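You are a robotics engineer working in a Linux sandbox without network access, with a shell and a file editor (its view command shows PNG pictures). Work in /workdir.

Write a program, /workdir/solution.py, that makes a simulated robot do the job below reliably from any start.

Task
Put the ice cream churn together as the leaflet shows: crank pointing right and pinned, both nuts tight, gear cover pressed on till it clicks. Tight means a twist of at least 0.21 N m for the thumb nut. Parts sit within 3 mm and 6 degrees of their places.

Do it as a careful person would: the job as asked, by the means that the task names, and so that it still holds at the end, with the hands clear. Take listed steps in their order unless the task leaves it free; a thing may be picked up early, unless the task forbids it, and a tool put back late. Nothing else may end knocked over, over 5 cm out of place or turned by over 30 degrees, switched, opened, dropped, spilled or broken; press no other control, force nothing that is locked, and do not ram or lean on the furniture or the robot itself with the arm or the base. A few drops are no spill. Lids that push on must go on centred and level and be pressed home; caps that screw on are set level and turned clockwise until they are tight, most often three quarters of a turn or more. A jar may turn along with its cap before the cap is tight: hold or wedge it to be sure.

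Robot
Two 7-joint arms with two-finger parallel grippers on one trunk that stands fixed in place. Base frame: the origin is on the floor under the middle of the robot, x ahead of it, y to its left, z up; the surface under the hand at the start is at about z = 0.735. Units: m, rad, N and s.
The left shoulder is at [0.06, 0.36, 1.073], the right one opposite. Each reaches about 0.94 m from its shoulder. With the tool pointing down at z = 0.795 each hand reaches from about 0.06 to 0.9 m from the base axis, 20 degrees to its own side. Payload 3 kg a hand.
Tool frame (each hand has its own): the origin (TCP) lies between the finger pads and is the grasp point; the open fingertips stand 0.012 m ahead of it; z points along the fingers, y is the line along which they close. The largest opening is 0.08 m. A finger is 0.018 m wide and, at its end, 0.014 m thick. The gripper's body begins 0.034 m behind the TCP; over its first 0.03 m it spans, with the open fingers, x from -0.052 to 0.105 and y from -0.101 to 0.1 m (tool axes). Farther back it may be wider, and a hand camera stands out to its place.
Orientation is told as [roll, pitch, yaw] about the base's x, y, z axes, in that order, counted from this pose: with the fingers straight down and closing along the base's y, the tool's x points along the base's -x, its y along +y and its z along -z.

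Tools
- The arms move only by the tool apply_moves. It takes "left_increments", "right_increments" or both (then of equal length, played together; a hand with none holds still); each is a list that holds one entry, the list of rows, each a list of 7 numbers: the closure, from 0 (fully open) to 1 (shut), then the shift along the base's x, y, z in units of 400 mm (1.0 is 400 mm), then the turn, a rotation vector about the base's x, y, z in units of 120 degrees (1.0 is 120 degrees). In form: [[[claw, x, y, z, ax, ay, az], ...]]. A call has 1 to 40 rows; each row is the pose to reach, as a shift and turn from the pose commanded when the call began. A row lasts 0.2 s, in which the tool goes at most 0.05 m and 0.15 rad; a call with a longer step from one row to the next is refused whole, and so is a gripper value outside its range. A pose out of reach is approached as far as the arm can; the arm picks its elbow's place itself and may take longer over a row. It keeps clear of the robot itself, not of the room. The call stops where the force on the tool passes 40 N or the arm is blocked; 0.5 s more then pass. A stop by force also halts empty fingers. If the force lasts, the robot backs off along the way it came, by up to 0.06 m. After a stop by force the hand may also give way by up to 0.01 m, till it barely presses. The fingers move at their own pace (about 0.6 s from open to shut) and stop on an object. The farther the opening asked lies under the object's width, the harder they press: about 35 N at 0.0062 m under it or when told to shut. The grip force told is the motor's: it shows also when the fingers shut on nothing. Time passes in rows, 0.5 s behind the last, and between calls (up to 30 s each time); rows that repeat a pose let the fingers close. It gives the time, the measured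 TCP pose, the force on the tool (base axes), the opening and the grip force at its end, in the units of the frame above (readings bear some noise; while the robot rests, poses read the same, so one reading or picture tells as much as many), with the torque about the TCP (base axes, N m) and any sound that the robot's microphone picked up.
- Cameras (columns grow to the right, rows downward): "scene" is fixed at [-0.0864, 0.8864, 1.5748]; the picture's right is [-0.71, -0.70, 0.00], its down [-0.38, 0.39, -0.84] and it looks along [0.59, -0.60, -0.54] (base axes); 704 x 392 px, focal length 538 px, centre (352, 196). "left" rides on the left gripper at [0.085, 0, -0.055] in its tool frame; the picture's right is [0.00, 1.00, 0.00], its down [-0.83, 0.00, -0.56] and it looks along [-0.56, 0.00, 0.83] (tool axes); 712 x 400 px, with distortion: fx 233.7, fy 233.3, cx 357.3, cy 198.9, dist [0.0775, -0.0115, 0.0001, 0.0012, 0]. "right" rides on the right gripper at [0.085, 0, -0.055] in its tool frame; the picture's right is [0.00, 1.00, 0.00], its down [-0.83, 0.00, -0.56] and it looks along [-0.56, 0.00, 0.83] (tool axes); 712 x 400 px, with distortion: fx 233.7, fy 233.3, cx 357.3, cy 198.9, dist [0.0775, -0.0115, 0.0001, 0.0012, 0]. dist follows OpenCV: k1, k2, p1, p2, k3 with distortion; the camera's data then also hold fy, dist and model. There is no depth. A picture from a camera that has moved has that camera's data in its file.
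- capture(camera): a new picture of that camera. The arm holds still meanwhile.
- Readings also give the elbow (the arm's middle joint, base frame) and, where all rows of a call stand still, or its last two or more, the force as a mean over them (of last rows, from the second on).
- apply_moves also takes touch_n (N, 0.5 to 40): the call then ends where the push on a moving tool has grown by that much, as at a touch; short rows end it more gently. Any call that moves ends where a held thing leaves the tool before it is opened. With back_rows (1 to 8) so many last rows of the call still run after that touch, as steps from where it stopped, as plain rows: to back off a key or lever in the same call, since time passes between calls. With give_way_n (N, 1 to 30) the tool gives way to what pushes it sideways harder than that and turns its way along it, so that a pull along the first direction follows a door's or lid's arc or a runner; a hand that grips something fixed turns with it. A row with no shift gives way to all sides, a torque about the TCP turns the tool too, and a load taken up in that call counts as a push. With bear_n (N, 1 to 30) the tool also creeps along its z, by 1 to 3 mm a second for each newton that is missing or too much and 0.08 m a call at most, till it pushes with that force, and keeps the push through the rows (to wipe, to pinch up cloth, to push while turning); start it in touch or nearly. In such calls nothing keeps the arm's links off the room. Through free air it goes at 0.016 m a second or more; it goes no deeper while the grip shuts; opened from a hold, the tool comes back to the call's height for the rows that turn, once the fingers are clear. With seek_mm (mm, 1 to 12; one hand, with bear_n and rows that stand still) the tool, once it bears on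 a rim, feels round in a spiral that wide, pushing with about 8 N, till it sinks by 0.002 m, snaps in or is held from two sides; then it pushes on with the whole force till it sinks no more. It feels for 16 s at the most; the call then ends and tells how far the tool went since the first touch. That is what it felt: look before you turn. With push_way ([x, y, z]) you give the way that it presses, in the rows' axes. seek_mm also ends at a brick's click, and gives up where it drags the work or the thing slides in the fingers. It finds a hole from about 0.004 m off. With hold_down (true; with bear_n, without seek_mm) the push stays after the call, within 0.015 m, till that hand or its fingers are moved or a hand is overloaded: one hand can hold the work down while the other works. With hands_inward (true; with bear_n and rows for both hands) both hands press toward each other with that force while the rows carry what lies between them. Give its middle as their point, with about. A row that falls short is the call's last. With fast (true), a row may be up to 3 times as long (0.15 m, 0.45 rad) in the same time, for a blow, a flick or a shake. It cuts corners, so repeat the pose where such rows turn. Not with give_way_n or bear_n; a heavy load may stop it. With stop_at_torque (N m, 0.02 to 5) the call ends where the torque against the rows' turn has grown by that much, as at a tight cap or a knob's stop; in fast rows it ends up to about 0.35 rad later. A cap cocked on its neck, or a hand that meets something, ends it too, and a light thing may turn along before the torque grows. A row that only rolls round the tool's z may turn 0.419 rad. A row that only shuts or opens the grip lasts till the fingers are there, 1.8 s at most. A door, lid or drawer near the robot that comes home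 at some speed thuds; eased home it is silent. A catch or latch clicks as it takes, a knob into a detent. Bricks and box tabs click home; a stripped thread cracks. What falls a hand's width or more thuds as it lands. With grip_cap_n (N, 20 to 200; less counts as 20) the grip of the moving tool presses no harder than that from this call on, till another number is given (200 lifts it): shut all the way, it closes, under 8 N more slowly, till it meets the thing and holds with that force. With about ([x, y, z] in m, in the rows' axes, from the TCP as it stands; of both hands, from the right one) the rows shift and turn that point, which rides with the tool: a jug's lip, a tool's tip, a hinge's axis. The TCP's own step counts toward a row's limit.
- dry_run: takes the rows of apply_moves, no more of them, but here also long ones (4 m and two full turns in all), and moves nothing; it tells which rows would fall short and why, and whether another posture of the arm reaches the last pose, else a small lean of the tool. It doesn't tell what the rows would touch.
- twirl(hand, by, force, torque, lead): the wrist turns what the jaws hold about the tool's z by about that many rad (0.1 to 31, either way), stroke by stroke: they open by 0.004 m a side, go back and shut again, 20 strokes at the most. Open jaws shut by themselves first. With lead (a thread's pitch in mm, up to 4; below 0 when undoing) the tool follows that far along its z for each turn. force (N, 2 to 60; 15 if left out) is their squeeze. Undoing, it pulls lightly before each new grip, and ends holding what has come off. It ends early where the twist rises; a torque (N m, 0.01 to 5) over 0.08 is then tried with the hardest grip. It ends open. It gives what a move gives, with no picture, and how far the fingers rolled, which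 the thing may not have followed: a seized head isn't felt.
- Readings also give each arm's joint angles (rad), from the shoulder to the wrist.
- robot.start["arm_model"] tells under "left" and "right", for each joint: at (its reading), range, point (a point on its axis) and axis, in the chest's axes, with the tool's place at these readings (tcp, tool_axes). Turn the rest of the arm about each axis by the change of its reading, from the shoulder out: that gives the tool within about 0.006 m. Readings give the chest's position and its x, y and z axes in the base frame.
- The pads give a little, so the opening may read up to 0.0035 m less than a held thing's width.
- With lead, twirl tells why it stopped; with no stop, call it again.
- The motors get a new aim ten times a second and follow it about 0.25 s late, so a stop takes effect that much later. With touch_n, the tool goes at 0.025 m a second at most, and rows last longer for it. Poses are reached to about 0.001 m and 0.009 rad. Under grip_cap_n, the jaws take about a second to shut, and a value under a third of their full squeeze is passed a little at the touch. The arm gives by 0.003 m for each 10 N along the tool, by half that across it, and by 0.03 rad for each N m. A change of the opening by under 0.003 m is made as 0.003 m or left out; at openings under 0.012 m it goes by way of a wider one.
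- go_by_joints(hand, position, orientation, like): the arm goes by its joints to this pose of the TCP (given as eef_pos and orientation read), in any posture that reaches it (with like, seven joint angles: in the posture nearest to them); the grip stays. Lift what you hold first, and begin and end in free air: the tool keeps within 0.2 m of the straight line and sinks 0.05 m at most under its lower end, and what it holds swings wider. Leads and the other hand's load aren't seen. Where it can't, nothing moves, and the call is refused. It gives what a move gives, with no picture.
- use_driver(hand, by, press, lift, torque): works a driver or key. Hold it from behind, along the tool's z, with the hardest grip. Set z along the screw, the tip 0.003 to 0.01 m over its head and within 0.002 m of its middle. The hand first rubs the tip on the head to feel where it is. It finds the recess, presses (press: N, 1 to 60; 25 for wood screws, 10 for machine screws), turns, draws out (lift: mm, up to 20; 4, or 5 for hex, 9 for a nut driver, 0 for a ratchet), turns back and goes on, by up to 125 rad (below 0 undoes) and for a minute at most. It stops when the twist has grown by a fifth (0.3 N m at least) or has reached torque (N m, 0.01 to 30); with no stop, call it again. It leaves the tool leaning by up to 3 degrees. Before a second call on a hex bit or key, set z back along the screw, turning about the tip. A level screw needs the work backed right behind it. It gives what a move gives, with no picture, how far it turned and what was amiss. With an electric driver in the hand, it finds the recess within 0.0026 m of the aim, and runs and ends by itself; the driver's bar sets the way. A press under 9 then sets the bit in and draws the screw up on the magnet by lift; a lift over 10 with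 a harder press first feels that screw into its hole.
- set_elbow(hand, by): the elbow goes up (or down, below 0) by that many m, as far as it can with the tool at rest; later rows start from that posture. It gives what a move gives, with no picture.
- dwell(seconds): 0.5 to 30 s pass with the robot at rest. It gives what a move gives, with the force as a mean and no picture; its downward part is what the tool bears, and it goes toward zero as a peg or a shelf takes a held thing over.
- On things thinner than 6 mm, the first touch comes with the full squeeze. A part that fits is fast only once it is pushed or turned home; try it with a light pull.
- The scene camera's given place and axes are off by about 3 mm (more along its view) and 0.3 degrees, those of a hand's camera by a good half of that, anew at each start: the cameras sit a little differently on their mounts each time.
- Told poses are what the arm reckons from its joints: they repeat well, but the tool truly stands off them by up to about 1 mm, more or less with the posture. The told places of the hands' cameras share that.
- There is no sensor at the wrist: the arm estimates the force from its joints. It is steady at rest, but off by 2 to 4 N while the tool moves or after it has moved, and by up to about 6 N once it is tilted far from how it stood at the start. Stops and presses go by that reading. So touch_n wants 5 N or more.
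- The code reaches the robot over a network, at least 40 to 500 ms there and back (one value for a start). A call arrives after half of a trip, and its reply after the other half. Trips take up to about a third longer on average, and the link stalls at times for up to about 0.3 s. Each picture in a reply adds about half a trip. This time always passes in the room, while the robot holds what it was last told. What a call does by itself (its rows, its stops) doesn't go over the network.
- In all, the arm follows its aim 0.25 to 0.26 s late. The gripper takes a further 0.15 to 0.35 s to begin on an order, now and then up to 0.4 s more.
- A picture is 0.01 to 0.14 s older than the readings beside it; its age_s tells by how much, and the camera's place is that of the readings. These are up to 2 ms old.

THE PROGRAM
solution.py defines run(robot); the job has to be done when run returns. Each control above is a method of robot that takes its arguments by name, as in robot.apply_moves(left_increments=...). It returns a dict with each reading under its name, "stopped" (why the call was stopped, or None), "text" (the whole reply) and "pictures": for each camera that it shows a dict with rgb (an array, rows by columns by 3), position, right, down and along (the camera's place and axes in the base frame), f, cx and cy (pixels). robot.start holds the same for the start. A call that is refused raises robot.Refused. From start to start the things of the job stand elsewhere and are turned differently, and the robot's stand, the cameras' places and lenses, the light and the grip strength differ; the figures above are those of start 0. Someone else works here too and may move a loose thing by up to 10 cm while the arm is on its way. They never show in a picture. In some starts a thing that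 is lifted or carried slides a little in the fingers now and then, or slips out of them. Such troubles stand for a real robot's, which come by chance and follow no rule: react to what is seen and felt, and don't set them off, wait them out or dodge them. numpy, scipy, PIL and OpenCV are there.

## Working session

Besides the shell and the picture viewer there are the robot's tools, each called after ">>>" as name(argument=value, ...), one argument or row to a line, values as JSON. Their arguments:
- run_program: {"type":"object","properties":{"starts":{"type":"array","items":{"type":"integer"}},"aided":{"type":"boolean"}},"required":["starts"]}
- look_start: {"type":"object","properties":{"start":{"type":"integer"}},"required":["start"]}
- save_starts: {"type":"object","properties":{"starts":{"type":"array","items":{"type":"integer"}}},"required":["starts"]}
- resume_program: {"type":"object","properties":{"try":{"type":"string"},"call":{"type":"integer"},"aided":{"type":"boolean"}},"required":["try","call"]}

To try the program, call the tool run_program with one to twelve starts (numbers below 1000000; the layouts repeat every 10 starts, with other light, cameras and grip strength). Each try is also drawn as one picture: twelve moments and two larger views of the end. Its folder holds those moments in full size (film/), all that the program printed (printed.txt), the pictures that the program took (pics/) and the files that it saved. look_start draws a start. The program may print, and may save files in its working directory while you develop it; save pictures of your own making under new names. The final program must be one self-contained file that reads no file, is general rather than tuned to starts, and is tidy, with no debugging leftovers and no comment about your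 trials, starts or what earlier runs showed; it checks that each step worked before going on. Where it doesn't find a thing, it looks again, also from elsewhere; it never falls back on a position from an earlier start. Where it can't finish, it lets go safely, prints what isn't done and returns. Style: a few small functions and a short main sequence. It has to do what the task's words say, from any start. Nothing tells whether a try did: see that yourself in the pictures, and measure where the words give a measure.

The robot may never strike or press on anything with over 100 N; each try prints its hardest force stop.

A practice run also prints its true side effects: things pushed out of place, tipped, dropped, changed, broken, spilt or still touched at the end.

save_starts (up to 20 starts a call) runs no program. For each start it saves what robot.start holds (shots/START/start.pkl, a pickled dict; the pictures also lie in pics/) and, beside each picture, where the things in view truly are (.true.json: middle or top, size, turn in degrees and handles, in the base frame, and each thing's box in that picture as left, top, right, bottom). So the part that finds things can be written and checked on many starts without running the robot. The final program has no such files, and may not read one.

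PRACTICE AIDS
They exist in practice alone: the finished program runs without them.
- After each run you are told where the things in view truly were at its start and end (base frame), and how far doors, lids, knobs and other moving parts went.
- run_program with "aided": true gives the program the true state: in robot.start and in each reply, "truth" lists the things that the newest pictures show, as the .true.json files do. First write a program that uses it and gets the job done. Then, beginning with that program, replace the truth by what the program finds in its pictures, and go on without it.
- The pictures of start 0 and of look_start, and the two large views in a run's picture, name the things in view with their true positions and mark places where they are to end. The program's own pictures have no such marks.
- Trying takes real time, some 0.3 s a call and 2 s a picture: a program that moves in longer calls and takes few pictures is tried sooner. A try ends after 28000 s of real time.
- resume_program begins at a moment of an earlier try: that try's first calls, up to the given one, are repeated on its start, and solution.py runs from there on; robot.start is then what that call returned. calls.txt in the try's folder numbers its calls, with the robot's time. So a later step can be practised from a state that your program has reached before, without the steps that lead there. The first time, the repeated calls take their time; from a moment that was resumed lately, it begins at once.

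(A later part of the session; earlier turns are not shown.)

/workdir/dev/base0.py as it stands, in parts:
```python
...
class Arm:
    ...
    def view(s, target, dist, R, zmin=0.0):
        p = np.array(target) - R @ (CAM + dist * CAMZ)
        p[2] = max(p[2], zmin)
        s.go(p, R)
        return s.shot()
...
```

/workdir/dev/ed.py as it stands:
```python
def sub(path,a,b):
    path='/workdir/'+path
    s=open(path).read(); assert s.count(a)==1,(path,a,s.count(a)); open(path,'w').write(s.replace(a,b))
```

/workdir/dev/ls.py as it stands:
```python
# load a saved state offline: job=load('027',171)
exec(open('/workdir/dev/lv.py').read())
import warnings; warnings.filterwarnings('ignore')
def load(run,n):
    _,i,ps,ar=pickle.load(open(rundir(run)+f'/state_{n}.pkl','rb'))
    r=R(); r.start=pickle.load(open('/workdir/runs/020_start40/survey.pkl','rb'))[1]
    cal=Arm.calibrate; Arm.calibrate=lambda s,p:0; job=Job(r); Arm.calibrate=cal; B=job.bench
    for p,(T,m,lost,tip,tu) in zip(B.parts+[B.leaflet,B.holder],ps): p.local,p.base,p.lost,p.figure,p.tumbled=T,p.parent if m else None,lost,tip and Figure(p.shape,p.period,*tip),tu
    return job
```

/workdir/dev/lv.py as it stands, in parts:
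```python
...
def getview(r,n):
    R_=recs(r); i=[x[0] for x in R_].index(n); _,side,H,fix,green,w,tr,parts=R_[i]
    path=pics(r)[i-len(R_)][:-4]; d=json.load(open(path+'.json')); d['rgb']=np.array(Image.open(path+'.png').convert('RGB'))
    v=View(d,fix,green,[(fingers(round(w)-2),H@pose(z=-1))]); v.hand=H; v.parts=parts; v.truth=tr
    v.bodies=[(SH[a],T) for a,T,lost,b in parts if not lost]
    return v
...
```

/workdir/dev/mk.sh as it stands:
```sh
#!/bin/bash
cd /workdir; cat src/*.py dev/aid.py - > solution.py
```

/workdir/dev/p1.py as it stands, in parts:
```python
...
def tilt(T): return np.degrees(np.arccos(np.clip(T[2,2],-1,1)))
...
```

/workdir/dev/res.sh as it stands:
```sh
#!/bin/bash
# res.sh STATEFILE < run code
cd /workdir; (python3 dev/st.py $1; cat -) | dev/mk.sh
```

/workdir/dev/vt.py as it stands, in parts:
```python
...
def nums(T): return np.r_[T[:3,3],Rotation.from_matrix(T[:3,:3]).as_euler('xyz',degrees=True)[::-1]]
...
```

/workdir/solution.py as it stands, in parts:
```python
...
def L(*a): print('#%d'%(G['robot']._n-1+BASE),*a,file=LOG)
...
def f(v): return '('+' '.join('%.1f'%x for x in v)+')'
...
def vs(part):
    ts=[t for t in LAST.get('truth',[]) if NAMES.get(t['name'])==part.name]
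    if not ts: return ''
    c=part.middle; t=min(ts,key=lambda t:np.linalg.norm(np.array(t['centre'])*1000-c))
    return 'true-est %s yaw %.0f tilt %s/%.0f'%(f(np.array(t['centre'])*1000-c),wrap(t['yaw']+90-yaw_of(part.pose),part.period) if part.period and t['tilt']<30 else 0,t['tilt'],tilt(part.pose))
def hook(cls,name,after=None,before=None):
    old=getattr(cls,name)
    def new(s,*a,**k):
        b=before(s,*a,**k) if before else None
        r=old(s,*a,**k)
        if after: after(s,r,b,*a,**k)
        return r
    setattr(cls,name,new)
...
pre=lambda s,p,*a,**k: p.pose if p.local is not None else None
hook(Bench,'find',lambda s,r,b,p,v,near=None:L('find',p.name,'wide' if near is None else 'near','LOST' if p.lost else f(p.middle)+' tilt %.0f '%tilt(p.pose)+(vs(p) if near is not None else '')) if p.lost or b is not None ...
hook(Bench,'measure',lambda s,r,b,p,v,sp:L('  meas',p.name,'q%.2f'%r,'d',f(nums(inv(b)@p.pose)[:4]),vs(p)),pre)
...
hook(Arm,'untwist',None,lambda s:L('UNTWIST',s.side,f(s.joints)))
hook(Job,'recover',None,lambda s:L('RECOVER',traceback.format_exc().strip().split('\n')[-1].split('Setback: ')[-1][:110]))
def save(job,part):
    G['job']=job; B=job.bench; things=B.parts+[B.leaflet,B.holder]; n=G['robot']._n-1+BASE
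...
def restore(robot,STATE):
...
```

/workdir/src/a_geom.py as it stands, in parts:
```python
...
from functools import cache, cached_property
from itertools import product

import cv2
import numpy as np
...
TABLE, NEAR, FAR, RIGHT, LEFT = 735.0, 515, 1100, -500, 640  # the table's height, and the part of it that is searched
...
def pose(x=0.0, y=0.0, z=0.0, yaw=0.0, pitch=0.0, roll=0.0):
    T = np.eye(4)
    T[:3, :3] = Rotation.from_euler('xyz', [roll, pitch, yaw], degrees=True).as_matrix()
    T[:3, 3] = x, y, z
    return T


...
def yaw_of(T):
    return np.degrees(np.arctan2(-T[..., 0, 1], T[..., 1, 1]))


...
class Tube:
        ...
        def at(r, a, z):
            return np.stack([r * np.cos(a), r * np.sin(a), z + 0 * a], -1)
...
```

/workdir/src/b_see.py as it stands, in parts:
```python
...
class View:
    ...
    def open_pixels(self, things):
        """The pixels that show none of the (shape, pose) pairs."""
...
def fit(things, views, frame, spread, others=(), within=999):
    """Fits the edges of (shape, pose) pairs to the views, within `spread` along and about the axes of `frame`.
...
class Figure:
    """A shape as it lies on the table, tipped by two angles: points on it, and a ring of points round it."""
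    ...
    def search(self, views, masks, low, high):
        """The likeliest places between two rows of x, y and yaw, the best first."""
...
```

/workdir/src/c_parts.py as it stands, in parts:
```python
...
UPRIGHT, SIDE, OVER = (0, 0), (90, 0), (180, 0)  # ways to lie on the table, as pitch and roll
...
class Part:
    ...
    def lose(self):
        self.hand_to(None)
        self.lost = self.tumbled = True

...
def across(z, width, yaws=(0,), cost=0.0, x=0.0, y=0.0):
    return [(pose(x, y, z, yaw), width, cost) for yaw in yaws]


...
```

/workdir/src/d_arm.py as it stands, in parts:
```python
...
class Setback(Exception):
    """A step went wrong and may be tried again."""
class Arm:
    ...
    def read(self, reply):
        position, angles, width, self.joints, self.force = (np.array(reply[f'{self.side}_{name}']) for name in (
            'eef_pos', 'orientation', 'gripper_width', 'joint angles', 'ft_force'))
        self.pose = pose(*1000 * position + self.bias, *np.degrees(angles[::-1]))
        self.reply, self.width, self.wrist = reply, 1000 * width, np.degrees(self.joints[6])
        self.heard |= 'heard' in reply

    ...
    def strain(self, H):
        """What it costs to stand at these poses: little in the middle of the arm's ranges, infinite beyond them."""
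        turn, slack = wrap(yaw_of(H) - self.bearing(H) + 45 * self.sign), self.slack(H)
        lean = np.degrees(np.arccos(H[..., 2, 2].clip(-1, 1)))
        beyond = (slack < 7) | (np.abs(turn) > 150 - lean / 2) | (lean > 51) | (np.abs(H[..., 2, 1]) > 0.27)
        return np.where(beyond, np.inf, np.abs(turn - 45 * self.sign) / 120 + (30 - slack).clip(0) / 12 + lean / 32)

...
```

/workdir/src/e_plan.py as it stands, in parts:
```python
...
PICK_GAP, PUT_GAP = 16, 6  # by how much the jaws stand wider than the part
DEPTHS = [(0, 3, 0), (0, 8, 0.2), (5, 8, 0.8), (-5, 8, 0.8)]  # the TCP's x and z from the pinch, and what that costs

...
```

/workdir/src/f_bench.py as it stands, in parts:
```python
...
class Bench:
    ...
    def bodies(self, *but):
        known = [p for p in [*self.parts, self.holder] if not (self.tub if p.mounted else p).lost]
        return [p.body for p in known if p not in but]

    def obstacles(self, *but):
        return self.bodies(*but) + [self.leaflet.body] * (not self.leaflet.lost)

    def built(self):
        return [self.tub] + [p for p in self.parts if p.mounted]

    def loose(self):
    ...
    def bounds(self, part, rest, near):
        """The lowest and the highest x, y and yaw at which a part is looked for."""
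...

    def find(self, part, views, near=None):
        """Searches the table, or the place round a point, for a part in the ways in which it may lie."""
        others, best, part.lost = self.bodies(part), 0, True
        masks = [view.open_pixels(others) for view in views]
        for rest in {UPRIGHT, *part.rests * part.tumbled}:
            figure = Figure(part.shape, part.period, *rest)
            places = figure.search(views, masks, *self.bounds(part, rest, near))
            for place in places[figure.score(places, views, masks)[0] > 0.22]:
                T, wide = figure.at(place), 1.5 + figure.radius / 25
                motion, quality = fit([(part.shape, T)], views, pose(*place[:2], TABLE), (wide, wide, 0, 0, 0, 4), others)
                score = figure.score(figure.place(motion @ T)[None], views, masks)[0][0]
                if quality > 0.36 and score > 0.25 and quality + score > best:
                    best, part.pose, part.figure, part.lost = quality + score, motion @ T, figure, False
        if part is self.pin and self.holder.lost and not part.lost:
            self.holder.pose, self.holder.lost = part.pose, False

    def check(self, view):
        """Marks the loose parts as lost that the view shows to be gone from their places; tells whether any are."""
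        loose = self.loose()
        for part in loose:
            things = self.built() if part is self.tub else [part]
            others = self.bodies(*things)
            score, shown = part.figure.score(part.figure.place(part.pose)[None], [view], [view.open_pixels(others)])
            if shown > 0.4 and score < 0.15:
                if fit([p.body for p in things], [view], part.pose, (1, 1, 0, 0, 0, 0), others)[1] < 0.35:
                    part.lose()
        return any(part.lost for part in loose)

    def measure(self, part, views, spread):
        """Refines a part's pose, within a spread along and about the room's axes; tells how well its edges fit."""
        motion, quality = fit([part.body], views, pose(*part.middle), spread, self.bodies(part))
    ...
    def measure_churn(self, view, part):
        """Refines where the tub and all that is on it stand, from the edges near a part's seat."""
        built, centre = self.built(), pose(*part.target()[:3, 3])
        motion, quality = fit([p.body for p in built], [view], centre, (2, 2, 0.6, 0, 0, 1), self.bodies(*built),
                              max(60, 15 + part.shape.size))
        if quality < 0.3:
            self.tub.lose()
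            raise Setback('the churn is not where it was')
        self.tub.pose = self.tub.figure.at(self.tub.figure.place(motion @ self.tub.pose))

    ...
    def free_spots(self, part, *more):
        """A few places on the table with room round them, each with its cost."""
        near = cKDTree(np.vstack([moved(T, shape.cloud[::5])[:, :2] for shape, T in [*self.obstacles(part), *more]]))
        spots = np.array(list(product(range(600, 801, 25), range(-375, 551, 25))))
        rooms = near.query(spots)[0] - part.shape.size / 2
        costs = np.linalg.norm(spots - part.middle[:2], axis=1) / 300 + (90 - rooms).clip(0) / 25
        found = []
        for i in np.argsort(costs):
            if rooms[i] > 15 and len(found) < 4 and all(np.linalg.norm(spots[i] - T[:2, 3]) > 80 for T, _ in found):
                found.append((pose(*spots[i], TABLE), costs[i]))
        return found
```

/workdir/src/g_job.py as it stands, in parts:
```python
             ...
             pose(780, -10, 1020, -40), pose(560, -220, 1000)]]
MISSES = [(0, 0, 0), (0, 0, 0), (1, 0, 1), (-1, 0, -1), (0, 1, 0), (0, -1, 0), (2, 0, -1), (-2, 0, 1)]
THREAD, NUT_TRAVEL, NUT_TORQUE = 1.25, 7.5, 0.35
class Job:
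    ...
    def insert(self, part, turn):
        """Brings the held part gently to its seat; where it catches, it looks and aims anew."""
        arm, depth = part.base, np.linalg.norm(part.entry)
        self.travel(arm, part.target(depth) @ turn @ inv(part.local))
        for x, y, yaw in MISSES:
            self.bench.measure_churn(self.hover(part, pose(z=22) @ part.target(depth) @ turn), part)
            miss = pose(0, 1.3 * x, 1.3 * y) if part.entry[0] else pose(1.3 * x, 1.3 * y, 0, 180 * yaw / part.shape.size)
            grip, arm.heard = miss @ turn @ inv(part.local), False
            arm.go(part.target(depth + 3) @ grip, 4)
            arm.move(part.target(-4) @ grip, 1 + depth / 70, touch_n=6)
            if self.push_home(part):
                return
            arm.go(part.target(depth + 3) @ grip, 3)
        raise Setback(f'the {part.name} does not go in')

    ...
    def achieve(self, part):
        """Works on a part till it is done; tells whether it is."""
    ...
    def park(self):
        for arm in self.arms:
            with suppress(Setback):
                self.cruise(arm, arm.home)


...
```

View /tmp/m.png

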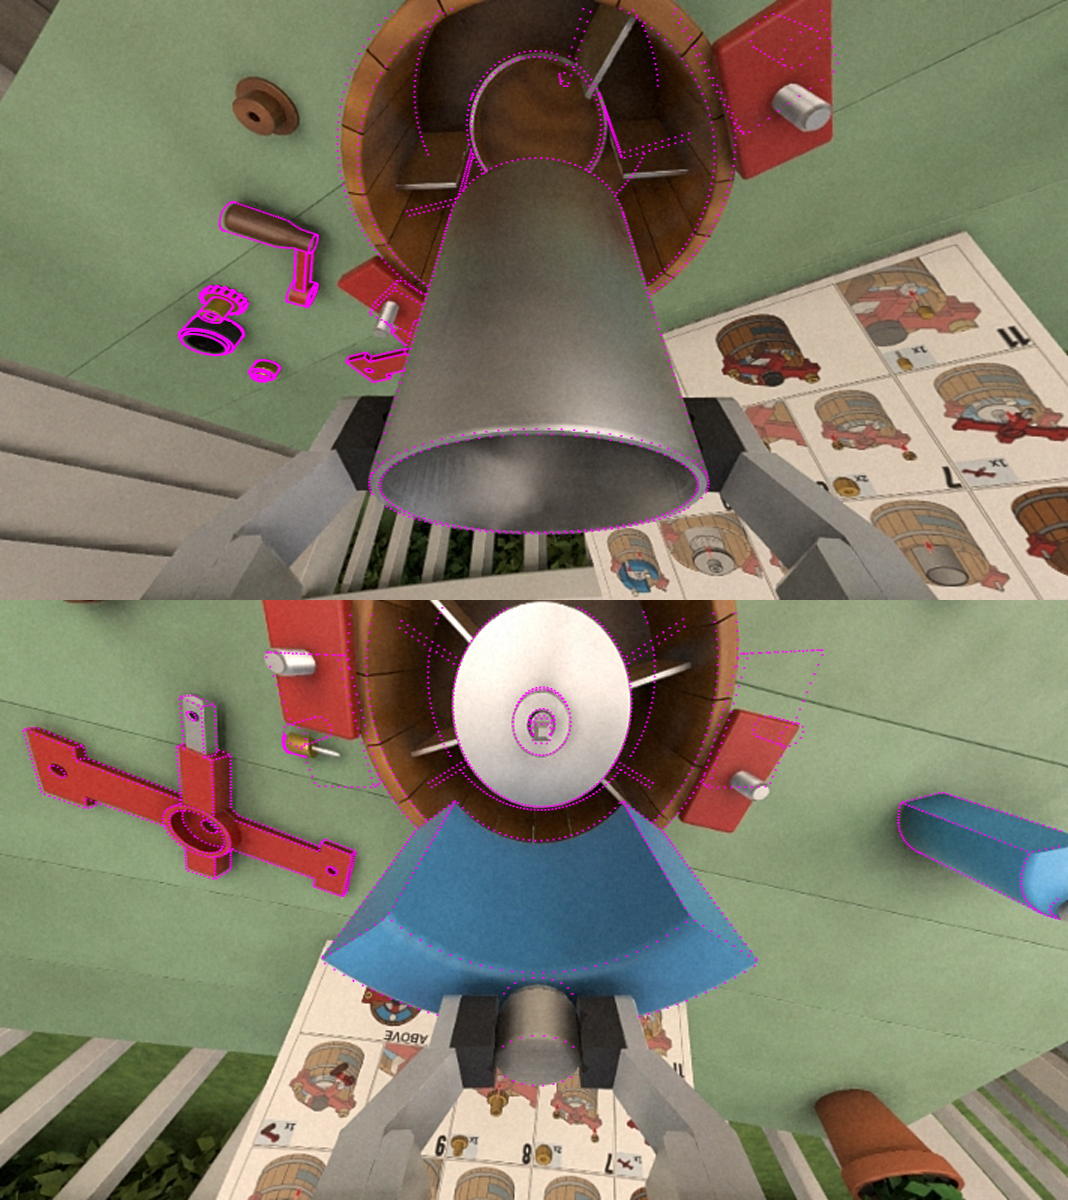

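```bash
cd /workdir; cat dev/f1.py | head -30; cat > /tmp/e.py <<'EOF'
exec(open('/workdir/dev/ed.py').read())
F='src/f_bench.py'
a=open('/workdir/'+F).read(); i=a.index('    def find('); j=a.index('    def check(')
open('/workdir/'+F,'w').write(a[:i]+'''    def find(self, part, views, near=None):
        """Searches the table, or the place round a point, for a part in the ways in which it may lie."""
        part.lost, found = True, []
        others = self.bodies()
        masks = [view.open_pixels(others) for view in views]

        def weigh(figure, place):
            part.pose, wide = figure.at(place), 1.5 + figure.radius / 25
            motion, quality = fit([p.body for p in self.whole(part)], views, pose(*place[:2], TABLE),
                                  (wide, wide, 0, 0, 0, 4), others)
            place = figure.place(motion @ part.pose)
            score = figure.score(place[None], views, masks)[0][0]
            if quality > 0.36 and score > 0.25:
                found.append((quality + score, figure, place))

        for rest in {UPRIGHT, *part.rests * part.tumbled}:
            figure = Figure(part.shape, part.period, *rest)
            places = figure.search(views, masks, *self.bounds(part, rest, near))
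            for place in places[figure.score(places, views, masks)[0] > 0.22]:
                weigh(figure, place)
        if found:
            _, figure, place = max(found, key=itemgetter(0))
            for turn in (-18, -9, 9, 18) * bool(figure.period):
                weigh(figure, place + (0, 0, turn))
            _, part.figure, place = max(found, key=itemgetter(0))
            part.pose, part.lost = part.figure.at(place), False
            if part is self.pin and self.holder.lost:
                self.holder.pose, self.holder.lost = part.pose, False

'''+a[j:])
sub(F,'''    def built(self):
        return [self.tub] + [p for p in self.parts if p.mounted]
''','''    def whole(self, part):
        """A part with all that is mounted on it."""
        return [part] + [p for p in self.parts if p.mounted and part is self.tub]
''')
sub(F,"things = self.built() if part is self.tub else [part]","things = self.whole(part)")
sub(F,"built, centre = self.built(), pose","built, centre = self.whole(self.tub), pose")
sub('src/a_geom.py',"from itertools import product\n","from itertools import product\nfrom operator import itemgetter\n")
sub('src/e_plan.py',"(5, 8, 0.8), (-5, 8, 0.8)","(5, 8, 3), (-5, 8, 3)")
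EOF
python3 /tmp/e.py; grep -n "built()" src/*.py; grep -n "\.lost\b" src/g_job.py; cat > /tmp/a.py <<'EOF'
exec(open('/workdir/dev/ls.py').read())
job=load('031',22); B=job.bench
views=[getview('031',n) for n in (24,26,29,31)]
t=time.time(); B.find(B.tub,views); print(nums(B.tub.pose),time.time()-t)
EOF
ls runs/031_start4 | grep state | head -12 | tr '\n' ' '; python3 /tmp/a.py
```

```text
exec(open('/workdir/dev/sv.py').read())
spots=np.array(list(product(range(520,1100,4),range(-480,620,4))))
FIG={k:Figure(v) for k,v in SH.items()}
for n in map(int,sys.argv[1:]):
    views,things,start=survey_data(n); known=[]; t0=time.time(); out=[]
    for name in 'tub pack pack frame lid can dasher crank cover gear nut nut pin leaflet'.split():
        sh=SH[name]; F=FIG[name]; masks=[v.open_pixels(known) for v in views]
        ps=F.search(views,masks,spots,45 if name=='leaflet' else 360); c,s=F.score(ps,views,masks); res=[]; done=[]
        for p,ci in zip(ps,c):
            if ci<min(0.25,c[0]-0.1) or any(np.linalg.norm(p[:2]-d[:2])<F.radius/3 and (not PER[name] or abs(wrap(p[2]-d[2],PER[name]))<15) for d in done): continue
            done.append(p); T=F.at(p); sp=1.5+F.radius/25
            m,q=fit([(sh,T)],views,pose(*T[:3,3]),(sp,sp,0,0,0,4*bool(PER[name])),known); T2=m@T
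            c2=F.score(np.array([[*T2[:2,3],yaw_of(T2)]]),views,masks)[0][0]
            res.append((q+c2,q,c2,T,T2))
        res.sort(key=lambda r:-r[0]); _,q,c2,T,T2=res[0]
        other=max([r[0] for r in res if apart(r[4],T2)[0]>8 or (PER[name] and abs(wrap(yaw_of(r[4])-yaw_of(T2),PER[name]))>10)]+[0])
        known.append((sh,T2))
        tr=[U for a,U in things if a==name]
        e=''
        if tr:
            U=min(tr,key=lambda U:np.linalg.norm(U[:2,3]-T[:2,3])); e=' '.join('%.0f/%.0f'%(np.linalg.norm(U[:2,3]-X[:2,3]),wrap(yaw_of(U)-yaw_of(X),PER[name]) if PER[name] else 0) for X in(T2,))
        out.append('%s %.0f+%.0f(%.0f) %s'%(name[:3],100*c2,100*q,100*other,e))
    print(n,'%.0fs'%(time.time()-t0),'|'.join(out))
    mont([overlay(v,known,1,box=(0,0,712,400),maxw=712) for v in views],f'/tmp/f{n}.png',2)
66:        if not part.lost:
80:            for part in missing + [bench.leaflet] * bench.leaflet.lost:
83:                if part.tumbled and not part.lost and part is not bench.tub:
101:        if part.lost or np.any(np.array(apart(planned, part.pose)) > (6, 10)):
205:        if part.lost:
249:        least = 0.45 if part.lost else 0.3
304:                if self.bench.tub.lost:
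state_0.pkl state_10.pkl state_1049.pkl state_1135.pkl state_1219.pkl state_125.pkl state_157.pkl state_193.pkl state_22.pkl state_224.pkl state_247.pkl state_269.pkl [724.2  84.2 735.    0.5   0.    0. ] 5.233323097229004
```

```bash
cd /workdir; cat > /tmp/e.py <<'EOF'
exec(open('/workdir/dev/ed.py').read())
F='src/f_bench.py'
sub(F,'''        return self.bodies(*but) + [self.leaflet.body] * (not self.leaflet.lost)
''','''        """What the hands keep clear of: the churn too while it is lost."""
        more = [self.leaflet] * (not self.leaflet.lost) + self.whole(self.tub) * self.tub.lost
        return self.bodies(*but) + [p.body for p in more if p.local is not None]
''')
J='src/g_job.py'
sub(J,"""        raise Setback(f'the {part.name} does not go in')""","""        self.bench.tub.lose()
        raise Setback(f'the {part.name} does not go in')""")
sub(J,"(0, 1, 0), (0, -1, 0), (2, 0, -1), (-2, 0, 1)]","(0, 1, 0), (0, -1, 0)]")
A='dev/aid.py'
sub(A,"hook(Job,'recover',None,lambda s:L('RECOVER',traceback.format_exc().strip().split('\\n')[-1].split('Setback: ')[-1][:110]))","""def _rec(s):
    m=traceback.format_exc().strip().split('\\n')[-1].split('Setback: ')[-1][:110]; L('RECOVER',m); k=(G.get('part'),m); G[k]=G.get(k,0)+1
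    if G[k]>=G.get('limit',4): pickle.dump(G.get('views'),open('views.pkl','wb')); raise SystemExit('dev stop: '+m)
hook(Job,'recover',None,_rec)""")
sub(A,"f(p.middle)+' tilt %.0f '%tilt(p.pose)+(vs(p) if near is not None else '')","f(p.middle)+' yaw %.0f tilt %.0f '%(yaw_of(p.pose),tilt(p.pose))+(vs(p) if near is not None or p.name=='tub' else '')")
EOF
python3 /tmp/e.py; bash dev/res.sh runs/031_start4/state_224.pkl <<'EOF'
def run(robot):
    job,i=restore(robot,STATE); job.bench.tub.lose()
    for part in job.bench.parts[i:]:
        if not job.achieve(part): print('Not done',part.name); break
    job.park()
EOF
```

```text
(no output)
```

>>> resume_program(
  try="031_start4",
  call=224,
  aided=true,
)

```text
start 4: the program ran to its end; ended at 2059 s after 534 calls; force stops 0; side effects: none; picture: runs/032_start4/film.png
truly, at the start (base frame, m): churn tub middle [0.759, 0.11, 0.809], turned -93.0 degrees; cream can middle [0.874, 0.291, 0.784], turned -111.0 degrees; churn dasher middle [0.864, 0.406, 0.799], turned -97.0 degrees; can lid middle [0.723, 0.325, 0.746], turned -97.0 degrees; freezer pack middle [0.745, 0.451, 0.79], turned -94.0 degrees; freezer pack middle [0.641, 0.463, 0.79], turned -65.0 degrees; gear frame middle [0.86, -0.161, 0.745], turned -103.0 degrees; drive gear middle [0.706, -0.281, 0.748], turned -108.0 degrees; churn crank middle [0.621, -0.136, 0.747], turned -88.0 degrees; crank pin middle [0.625, -0.065, 0.753], turned -90.0 degrees; thumb nut middle [0.603, 0.309, 0.744], turned -89.0 degrees; thumb nut middle [0.602, 0.237, 0.744], turned -81.0 degrees; gear cover middle [0.62, -0.256, 0.747], turned -70.0 degrees
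truly, at the end (base frame, m): churn tub middle [0.724, 0.085, 0.809], turned -89.0 degrees; cream can middle [0.724, 0.086, 0.798], turned -117.0 degrees; can lid middle [0.724, 0.086, 0.851], turned 164.0 degrees; freezer pack middle [0.674, 0.083, 0.804], turned 91.0 degrees; freezer pack middle [0.774, 0.085, 0.804], turned -90.0 degrees; gear frame middle [0.693, 0.085, 0.873], turned -89.0 degrees; churn crank middle [0.622, 0.049, 0.873], turned -89.0 degrees; crank pin middle [0.628, 0.085, 0.88], turned -97.0 degrees; thumb nut middle [0.725, -0.012, 0.88], turned -120.0 degrees; thumb nut middle [0.723, 0.182, 0.88], turned -2.0 degrees; gear cover middle [0.724, 0.085, 0.892], turned -36.0 degrees
gear: the gear is not where it was
cover: left hand out of reach, approached as far as the arm can
cover: left hand out of reach, approached as far as the arm can
```

```bash
cd /workdir; cut -c1-215 runs/032_start4/log.txt | grep -v "  meas\|churn d\|  took" | sed -n '22,400p'
```

```text
#328   held pack q0.55 d (0.0 0.1 0.4 -0.2 -0.1 0.0) 
#332   in pack (0.3 -0.4 -0.1 -0.1 -0.1 -0.1)
#336   OFFSET (-0.2 0.5 -3.0)
#336 ===== pack t=770 cpu 43
#336 take pack left (756.5 451.6 839.0 -4.3 0.0 0.0) -> (663.8 85.3 853.0 -179.9 0.0 0.0) cpu 46
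#351   held pack q0.57 d (-0.1 0.1 0.2 0.3 -0.1 -0.0) 
#354     l (663.7 83.7 853.7 179.4 0.0 -0.1) F (1.8 -2.1 -4.7) w22.4 TOUCH 
#355   in pack (-1.1 0.5 -0.1 -0.4 0.3 0.0)
#359   OFFSET (-0.7 0.9 -3.3)
#359 ===== frame t=824 cpu 48
#359 take frame right (851.8 -159.7 753.7 -12.4 -18.0 -0.0) -> (685.2 84.1 881.6 0.3 -18.0 0.0) cpu 50
#375   held frame q0.68 d (-0.0 0.1 -0.4 0.3 -0.2 -0.0) 
#377     r (685.4 83.7 883.7 0.7 -18.1 0.1) F (-2.2 -1.1 -1.1) w21.6 TOUCH 
#378   in frame (0.4 1.0 1.3 -0.1 -1.4 -0.4)
#382 ===== nut t=874 cpu 52
#382 take nut right (797.0 -372.0 752.3 14.9 -24.0 0.0) -> (603.8 -381.6 755.8 -60.0 48.0 -0.0) cpu 71
#392 PUT DOWN nut (604.7 -383.1 752.9) tilt 108
#396   held nut q0.59 d (-0.4 0.0 -0.6 0.0 0.1 0.0) true-est (-0.5 0.2 -1.1) yaw 0 tilt 108/108
#398     r (604.3 -381.7 757.3 -60.1 48.1 -0.1) F (-3.9 -0.7 0.0) w27.2 TOUCH 
#413 find nut near (604.1 -379.8 748.0) yaw 120 tilt 90 true-est (-0.1 -0.2 1.0) yaw 0 tilt 90/90
#413 take nut right (600.0 -372.5 753.9 119.7 42.0 0.0) -> (717.2 181.2 895.9 0.9 -48.0 0.0) cpu 82
#428   held nut q0.67 d (-0.3 0.0 -0.5 0.0 -0.1 -0.0) true-est (-1.3 1.0 1.7) yaw 0 tilt 1/0
#431   in nut (1.3 -0.7 -1.8 -0.1 -0.2 0.2)
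#442     l (722.1 182.9 892.0 124.6 0.0 0.1) F (-0.3 1.1 -1.3) w43.2  {'fingers rolled': 19.548, 'strokes': 7}
#448     l (722.4 182.7 885.8 134.6 0.6 0.0) F (0.9 0.9 -0.1) w43.2  {'fingers rolled': 19.373, 'strokes': 7}
#454     l (722.7 182.8 887.6 -20.7 0.1 0.0) F (-0.8 0.9 1.0) w42.4 the twist at the wrist rose to the torque ask {'fingers rolled': 4.276, 'strokes': 4}
#457 ===== nut t=1217 cpu 84
#457 take nut left (602.3 310.8 750.0 -8.7 0.0 0.0) -> (726.9 -10.9 893.5 -29.0 0.0 0.0) cpu 90
#470   held nut q0.61 d (-0.0 -0.0 -0.2 -0.0 0.0 -0.0) true-est (-0.0 -0.0 0.5) yaw 0 tilt 0/0
#472     l (726.3 -10.8 896.7 -29.6 0.3 -0.1) F (-2.2 2.1 -0.3) w26.8 TOUCH 
#473   BEAR 8 moved (-0.2 -0.7 -3.5)
#474   in nut (-0.6 -0.4 -0.8 0.0 0.1 0.1)
#483     l (725.8 -11.7 890.1 119.5 -0.6 0.0) F (1.6 0.6 -1.5) w42.0  {'fingers rolled': 19.373, 'strokes': 7}
#489     l (725.6 -11.4 886.0 165.1 0.4 0.0) F (-1.2 1.5 -0.1) w41.6 the twist at the wrist rose to the torque ask {'fingers rolled': 18.518, 'strokes': 8}
#493 ===== gear t=1432 cpu 93
#493 take gear right (706.3 -281.3 761.5 19.3 -6.0 0.0) -> (725.3 85.3 897.5 15.0 -6.0 0.0) cpu 97
#499 RECOVER the gear is not where it was
#499 take gear right (705.1 -281.5 761.5 12.1 -6.0 0.0) -> (725.4 85.1 897.5 30.0 -6.0 0.0) cpu 99
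#513   held gear q0.66 d (-0.2 0.0 -1.0 -0.0 -0.0 0.0) true-est (0.6 1.2 0.2) yaw -0 tilt 0/0
#515     r (723.1 84.0 897.8 30.7 -6.1 -0.2) F (-1.7 -2.4 1.7) w16.8 TOUCH 
#516   in gear (0.2 -0.4 -0.5 -0.2 0.1 0.1)
#520 ===== cover t=1488 cpu 101
#520 take cover right (730.3 -331.4 754.9 66.9 48.0 -0.0) -> (643.6 -300.0 766.5 -0.0 -30.0 0.0) cpu 120
#529 PUT DOWN cover (637.8 -300.0 761.7) tilt 102
#533   held cover q0.64 d (-0.3 -0.1 -1.4 -0.4 -4.0 -0.1) true-est (-0.4 0.4 1.4) yaw 0 tilt 102/98
#535     r (642.8 -300.3 766.2 0.0 -26.1 0.3) F (-1.4 0.1 -0.3) w44.8 TOUCH 
#550 find cover near (643.9 -296.4 757.6) yaw 179 tilt 90 true-est (-1.9 0.4 0.4) yaw 0 tilt 90/90
#550 take cover left (636.1 -295.0 762.8 -162.7 45.9 21.8) -> (719.7 87.0 900.5 -29.2 -42.0 -0.0) cpu 129
#563     l (636.5 -294.8 945.3 -163.9 45.9 21.9) F (-0.5 1.6 0.3) w44.8  {'left hand out of reach, approached as far as the arm can': 'row 7 (row 7: the arm would meet the other arm; short by 0.012 m and 0.0 rad)'}
#563 RECOVER left hand out of reach, approached as far as the arm can
#563 PUT DOWN cover (657.8 -296.1 757.6) tilt 90
#566   held cover q0.52 d (0.1 0.1 -0.0 -0.0 0.0 0.0) true-est (-2.8 0.2 -0.2) yaw 0 tilt 90/90
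#568     l (636.9 -294.9 763.6 -163.9 46.0 21.9) F (1.5 1.0 1.6) w44.8 TOUCH 
#585 find cover near (645.4 -296.2 757.6) yaw -178 tilt 90 true-est (-2.4 0.2 0.4) yaw 0 tilt 90/90
#585 take cover left (636.6 -295.1 762.8 -162.4 45.9 21.8) -> (719.7 87.0 900.5 -29.2 -42.0 -0.0) cpu 139
#598     l (637.0 -295.2 940.4 -164.1 46.1 21.9) F (-0.2 1.6 1.5) w44.8  {'left hand out of reach, approached as far as the arm can': 'row 7 (row 7: the arm would meet the other arm; short by 0.017 m and 0.0 rad)'}
#598 RECOVER left hand out of reach, approached as far as the arm can
#598 PUT DOWN cover (658.1 -296.6 757.6) tilt 90
#601   held cover q0.53 d (0.2 0.1 0.3 -0.1 0.0 -0.0) true-est (-3.0 0.7 -0.4) yaw 0 tilt 90/90
#603     l (637.5 -295.4 762.0 -164.1 46.0 21.8) F (0.4 0.4 1.0) w44.8 TOUCH 
#609 UNTWIST left (2.2 0.6 -2.4 2.5 0.4 1.1 -0.4)
#621 find cover near (641.8 -296.7 757.6) yaw 4 tilt 90 true-est (1.2 0.7 0.4) yaw 0 tilt 90/90
#621 take cover right (650.5 -296.6 763.5 2.3 42.0 0.0) -> (720.2 80.1 899.9 45.8 -48.0 0.0) cpu 147
#635   held cover q0.71 d (2.0 -0.2 -2.4 -0.7 -1.6 -0.1) true-est (-2.4 -1.3 1.2) yaw 0 tilt 1/2
#637     r (719.9 79.9 900.6 47.2 -46.1 -1.0) F (-0.3 1.7 0.4) w44.8 TOUCH 
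#639     r (719.6 80.2 898.5 45.9 -47.5 -1.3) F (-5.5 0.4 19.6) w44.8  {'heard': 'snap'}
#639   in cover (1.8 0.2 -0.6 -1.6 -1.4 -0.3)
#643 ===== crank t=1792 cpu 148
#643 take crank left (659.7 -159.2 752.8 -149.0 48.0 -0.0) -> (666.8 -238.0 791.0 -60.0 -42.0 0.0) cpu 155
#655 PUT DOWN crank (723.9 -196.9 735.1) tilt 90
#659   held crank q0.63 d (-0.4 -0.1 -0.2 0.5 0.0 0.0) true-est (-0.4 -0.0 0.8) yaw 0 tilt 90/90
#661     l (667.3 -238.2 790.9 -60.4 -42.4 0.8) F (-0.6 3.1 -0.9) w23.6 TOUCH 
#677 find crank near (700.2 -224.6 765.1) yaw -60 tilt 90 true-est (-0.2 -0.4 -0.1) yaw 0 tilt 90/90
#677   LEAN crank (0.5 0.9 0.2 1.8 -0.6 -0.3) true-est (-0.3 -0.4 1.4) yaw 0 tilt 90/89
#677 take crank right (670.4 -244.5 784.5 -57.6 47.3 2.7) -> (604.4 13.1 878.2 0.9 -42.0 -0.0) cpu 159
#693   held crank q0.80 d (-0.0 0.0 0.1 0.0 0.1 0.0) true-est (-1.8 -0.1 1.2) yaw 0 tilt 1/0
#695     r (603.2 12.9 877.9 1.1 -42.1 -0.1) F (-1.6 0.8 -0.9) w24.0 TOUCH 
#696   BEAR 8 moved (2.1 -1.3 0.6)
#696   in crank (-0.1 0.1 -0.9 1.9 -0.5 -1.1)
#700 ===== pin t=1928 cpu 160
#700 take pin right (800.2 -88.3 750.2 92.2 -12.0 0.0) -> (637.8 -225.0 750.2 -0.0 -12.0 0.0) cpu 165
#710 PUT DOWN pin (668.0 -225.0 742.4) tilt 90
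#714   held pin q0.61 d (-0.6 -0.0 -0.8 0.0 0.0 0.0) true-est (-0.5 1.1 0.4) yaw 0 tilt 91/90
#716     r (639.1 -225.1 749.9 -0.1 -12.2 -0.3) F (-1.8 1.2 -0.3) w13.6 TOUCH 
#731 find pin near (649.8 -225.0 742.4) yaw -179 tilt 90 true-est (-0.8 0.0 0.6) yaw 0 tilt 90/90
#731 take pin left (637.7 -225.2 751.7 -179.5 42.0 0.0) -> (618.6 83.2 892.6 1.0 -48.0 0.0) cpu 170
#748   held pin q0.72 d (0.1 0.0 0.2 -0.0 -0.0 0.0) true-est (-1.9 0.1 -0.6) yaw 0 tilt 1/0
#750     l (620.4 84.9 892.7 1.3 -47.9 0.2) F (-0.6 -0.2 2.5) w13.6 TOUCH 
#751   in pin (0.5 0.6 0.4 0.0 -0.3 -0.0)
```

```bash
cd /workdir; cat > /tmp/e.py <<'EOF'
exec(open('/workdir/dev/ed.py').read())
D='src/d_arm.py'
sub(D,"""        beyond = (slack < 7) | (np.abs(turn) > 150 - lean / 2) | (lean > 51) | (np.abs(H[..., 2, 1]) > 0.27)
        return np.where(beyond, np.inf, np.abs(turn - 45 * self.sign) / 120 + (30 - slack).clip(0) / 12 + lean / 32)""",
"""        across = -self.sign * (H[..., 1, 3] + 207 * H[..., 1, 2])  # how far the wrist is on the other arm's side
        beyond = (slack < 7) | (np.abs(turn) > 150 - lean / 2) | (lean > 51) | (np.abs(H[..., 2, 1]) > 0.27) | (across > 170)
        cost = np.abs(turn - 45 * self.sign) / 120 + (30 - slack).clip(0) / 12 + lean / 32 + across.clip(0) / 100
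        return np.where(beyond, np.inf, cost)""")
F='src/f_bench.py'
sub(F,"/ 300 + (90 - rooms).clip(0) / 25","/ 300 + (90 - rooms).clip(0) / 25 + (675 - spots[:, 0]).clip(0) / 75")
EOF
python3 /tmp/e.py; bash dev/mk.sh </dev/null; cp -r src /tmp/src_ctx5a
```

```text
(no output)
```

>>> run_program(
  starts=[1,3,5],
  aided=true,
)

```text
start 1: the program ran to its end; ended at 1125 s after 343 calls; force stops 0; side effects: none; picture: runs/033_start1/film.png
truly, at the start (base frame, m): churn tub middle [0.803, 0.095, 0.809], turned -94.0 degrees; cream can middle [0.873, 0.312, 0.784], turned -98.0 degrees; churn dasher middle [0.848, 0.432, 0.799], turned -117.0 degrees; can lid middle [0.719, 0.303, 0.746], turned -73.0 degrees; freezer pack middle [0.723, 0.439, 0.79], turned -95.0 degrees; freezer pack middle [0.605, 0.427, 0.79], turned -92.0 degrees; gear frame middle [0.873, -0.204, 0.745], turned -87.0 degrees; drive gear middle [0.719, -0.26, 0.748], turned -81.0 degrees; churn crank middle [0.719, -0.149, 0.747], turned -70.0 degrees; crank pin middle [0.625, -0.065, 0.753], turned -90.0 degrees; thumb nut middle [0.62, 0.324, 0.744], turned -102.0 degrees; thumb nut middle [0.588, 0.141, 0.744], turned -73.0 degrees; gear cover middle [0.652, -0.286, 0.747], turned -57.0 degrees
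truly, at the end (base frame, m): churn tub middle [0.724, 0.084, 0.809], turned -90.0 degrees; cream can middle [0.724, 0.085, 0.798], turned -153.0 degrees; churn dasher middle [0.724, 0.086, 0.817], turned -89.0 degrees; can lid middle [0.724, 0.086, 0.851], turned -52.0 degrees; freezer pack middle [0.674, 0.085, 0.804], turned 90.0 degrees; freezer pack middle [0.773, 0.086, 0.804], turned -90.0 degrees; gear frame middle [0.693, 0.085, 0.873], turned -90.0 degrees; drive gear middle [0.723, 0.085, 0.884], turned -90.0 degrees; churn crank middle [0.622, 0.05, 0.873], turned -90.0 degrees; crank pin middle [0.627, 0.084, 0.88], turned -145.0 degrees; thumb nut middle [0.724, -0.013, 0.88], turned -144.0 degrees; thumb nut middle [0.723, 0.181, 0.88], turned -83.0 degrees; gear cover middle [0.724, 0.085, 0.892], turned -23.0 degrees
gear: the gear is not where it was

start 3: the program crashed; ended at 1370 s after 546 calls; force stops 0; side effects: none; picture: runs/033_start3/film.png
truly, at the start (base frame, m): churn tub middle [0.811, 0.107, 0.809], turned -87.0 degrees; cream can middle [0.849, 0.307, 0.784], turned -103.0 degrees; churn dasher middle [0.838, 0.414, 0.799], turned -94.0 degrees; can lid middle [0.733, 0.304, 0.746], turned -111.0 degrees; freezer pack middle [0.752, 0.45, 0.79], turned -101.0 degrees; freezer pack middle [0.608, 0.426, 0.79], turned -87.0 degrees; gear frame middle [0.894, -0.142, 0.745], turned -85.0 degrees; drive gear middle [0.707, -0.264, 0.748], turned -77.0 degrees; churn crank middle [0.723, -0.138, 0.747], turned -108.0 degrees; crank pin middle [0.625, -0.065, 0.753], turned -90.0 degrees; thumb nut middle [0.574, 0.191, 0.744], turned -96.0 degrees; thumb nut middle [0.68, 0.179, 0.744], turned -118.0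 degrees; gear cover middle [0.6, -0.22, 0.747], turned -59.0 degrees
truly, at the end (base frame, m): churn tub middle [0.726, 0.081, 0.809], turned -92.0 degrees; cream can middle [0.727, 0.082, 0.798], turned -113.0 degrees; can lid middle [0.727, 0.082, 0.851], turned -84.0 degrees; freezer pack middle [0.675, 0.085, 0.804], turned 90.0 degrees; freezer pack middle [0.777, 0.08, 0.804], turned -92.0 degrees; gear frame middle [0.695, 0.083, 0.873], turned -93.0 degrees; churn crank middle [0.623, 0.052, 0.873], turned -93.0 degrees; crank pin middle [0.625, -0.065, 0.753], turned -90.0 degrees; thumb nut middle [0.731, 0.178, 0.88], turned -128.0 degrees; thumb nut middle [0.722, -0.016, 0.88], turned -167.0 degrees; gear cover middle [0.726, 0.082, 0.892], turned -33.0 degrees
nut: stopped in row 5 (left hand): the held thing left the tool; the commanded pose is now the measured one
gear: the gear is not where it was
pin: the pin does not go in
pin: the tub is nowhere to be seen
pin: the tub is nowhere to be seen
pin: the tub is nowhere to be seen
pin: the tub is nowhere to be seen
dev stop: the tub is nowhere to be seen

start 5: the program crashed; ended at 1543 s after 543 calls; force stops 0; side effects: none; picture: runs/033_start5/film.png
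truly, at the start (base frame, m): churn tub middle [0.776, 0.085, 0.809], turned -92.0 degrees; cream can middle [0.859, 0.271, 0.784], turned -111.0 degrees; churn dasher middle [0.967, 0.362, 0.799], turned -79.0 degrees; can lid middle [0.73, 0.304, 0.746], turned -69.0 degrees; freezer pack middle [0.768, 0.451, 0.79], turned -91.0 degrees; freezer pack middle [0.685, 0.481, 0.79], turned -75.0 degrees; gear frame middle [0.839, -0.173, 0.745], turned -86.0 degrees; drive gear middle [0.716, -0.247, 0.748], turned -98.0 degrees; churn crank middle [0.633, -0.142, 0.747], turned -75.0 degrees; crank pin middle [0.625, -0.065, 0.753], turned -90.0 degrees; thumb nut middle [0.63, 0.305, 0.744], turned -71.0 degrees; thumb nut middle [0.633, 0.139, 0.744], turned -112.0 degrees; gear cover middle [0.611, -0.279, 0.747], turned -124.0 degrees
truly, at the end (base frame, m): churn tub middle [0.725, 0.087, 0.809], turned -86.0 degrees; cream can middle [0.724, 0.087, 0.798], turned -149.0 degrees; can lid middle [0.725, 0.087, 0.851], turned -142.0 degrees; freezer pack middle [0.674, 0.084, 0.804], turned 94.0 degrees; freezer pack middle [0.775, 0.089, 0.804], turned -85.0 degrees; gear frame middle [0.693, 0.085, 0.873], turned -86.0 degrees; churn crank middle [0.625, 0.045, 0.873], turned -86.0 degrees; crank pin middle [0.656, -0.01, 0.743], turned -27.0 degrees; thumb nut middle [0.731, -0.01, 0.88], turned -105.0 degrees; thumb nut middle [0.718, 0.184, 0.88], turned -142.0 degrees; gear cover middle [0.725, 0.087, 0.892], turned -99.0 degrees
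nut: stopped in row 5 (left hand): the held thing left the tool; the commanded pose is now the measured one
pin: the pin does not go in
pin: the tub is nowhere to be seen
pin: the tub is nowhere to be seen
pin: the tub is nowhere to be seen
pin: the tub is nowhere to be seen
dev stop: the tub is nowhere to be seen
```

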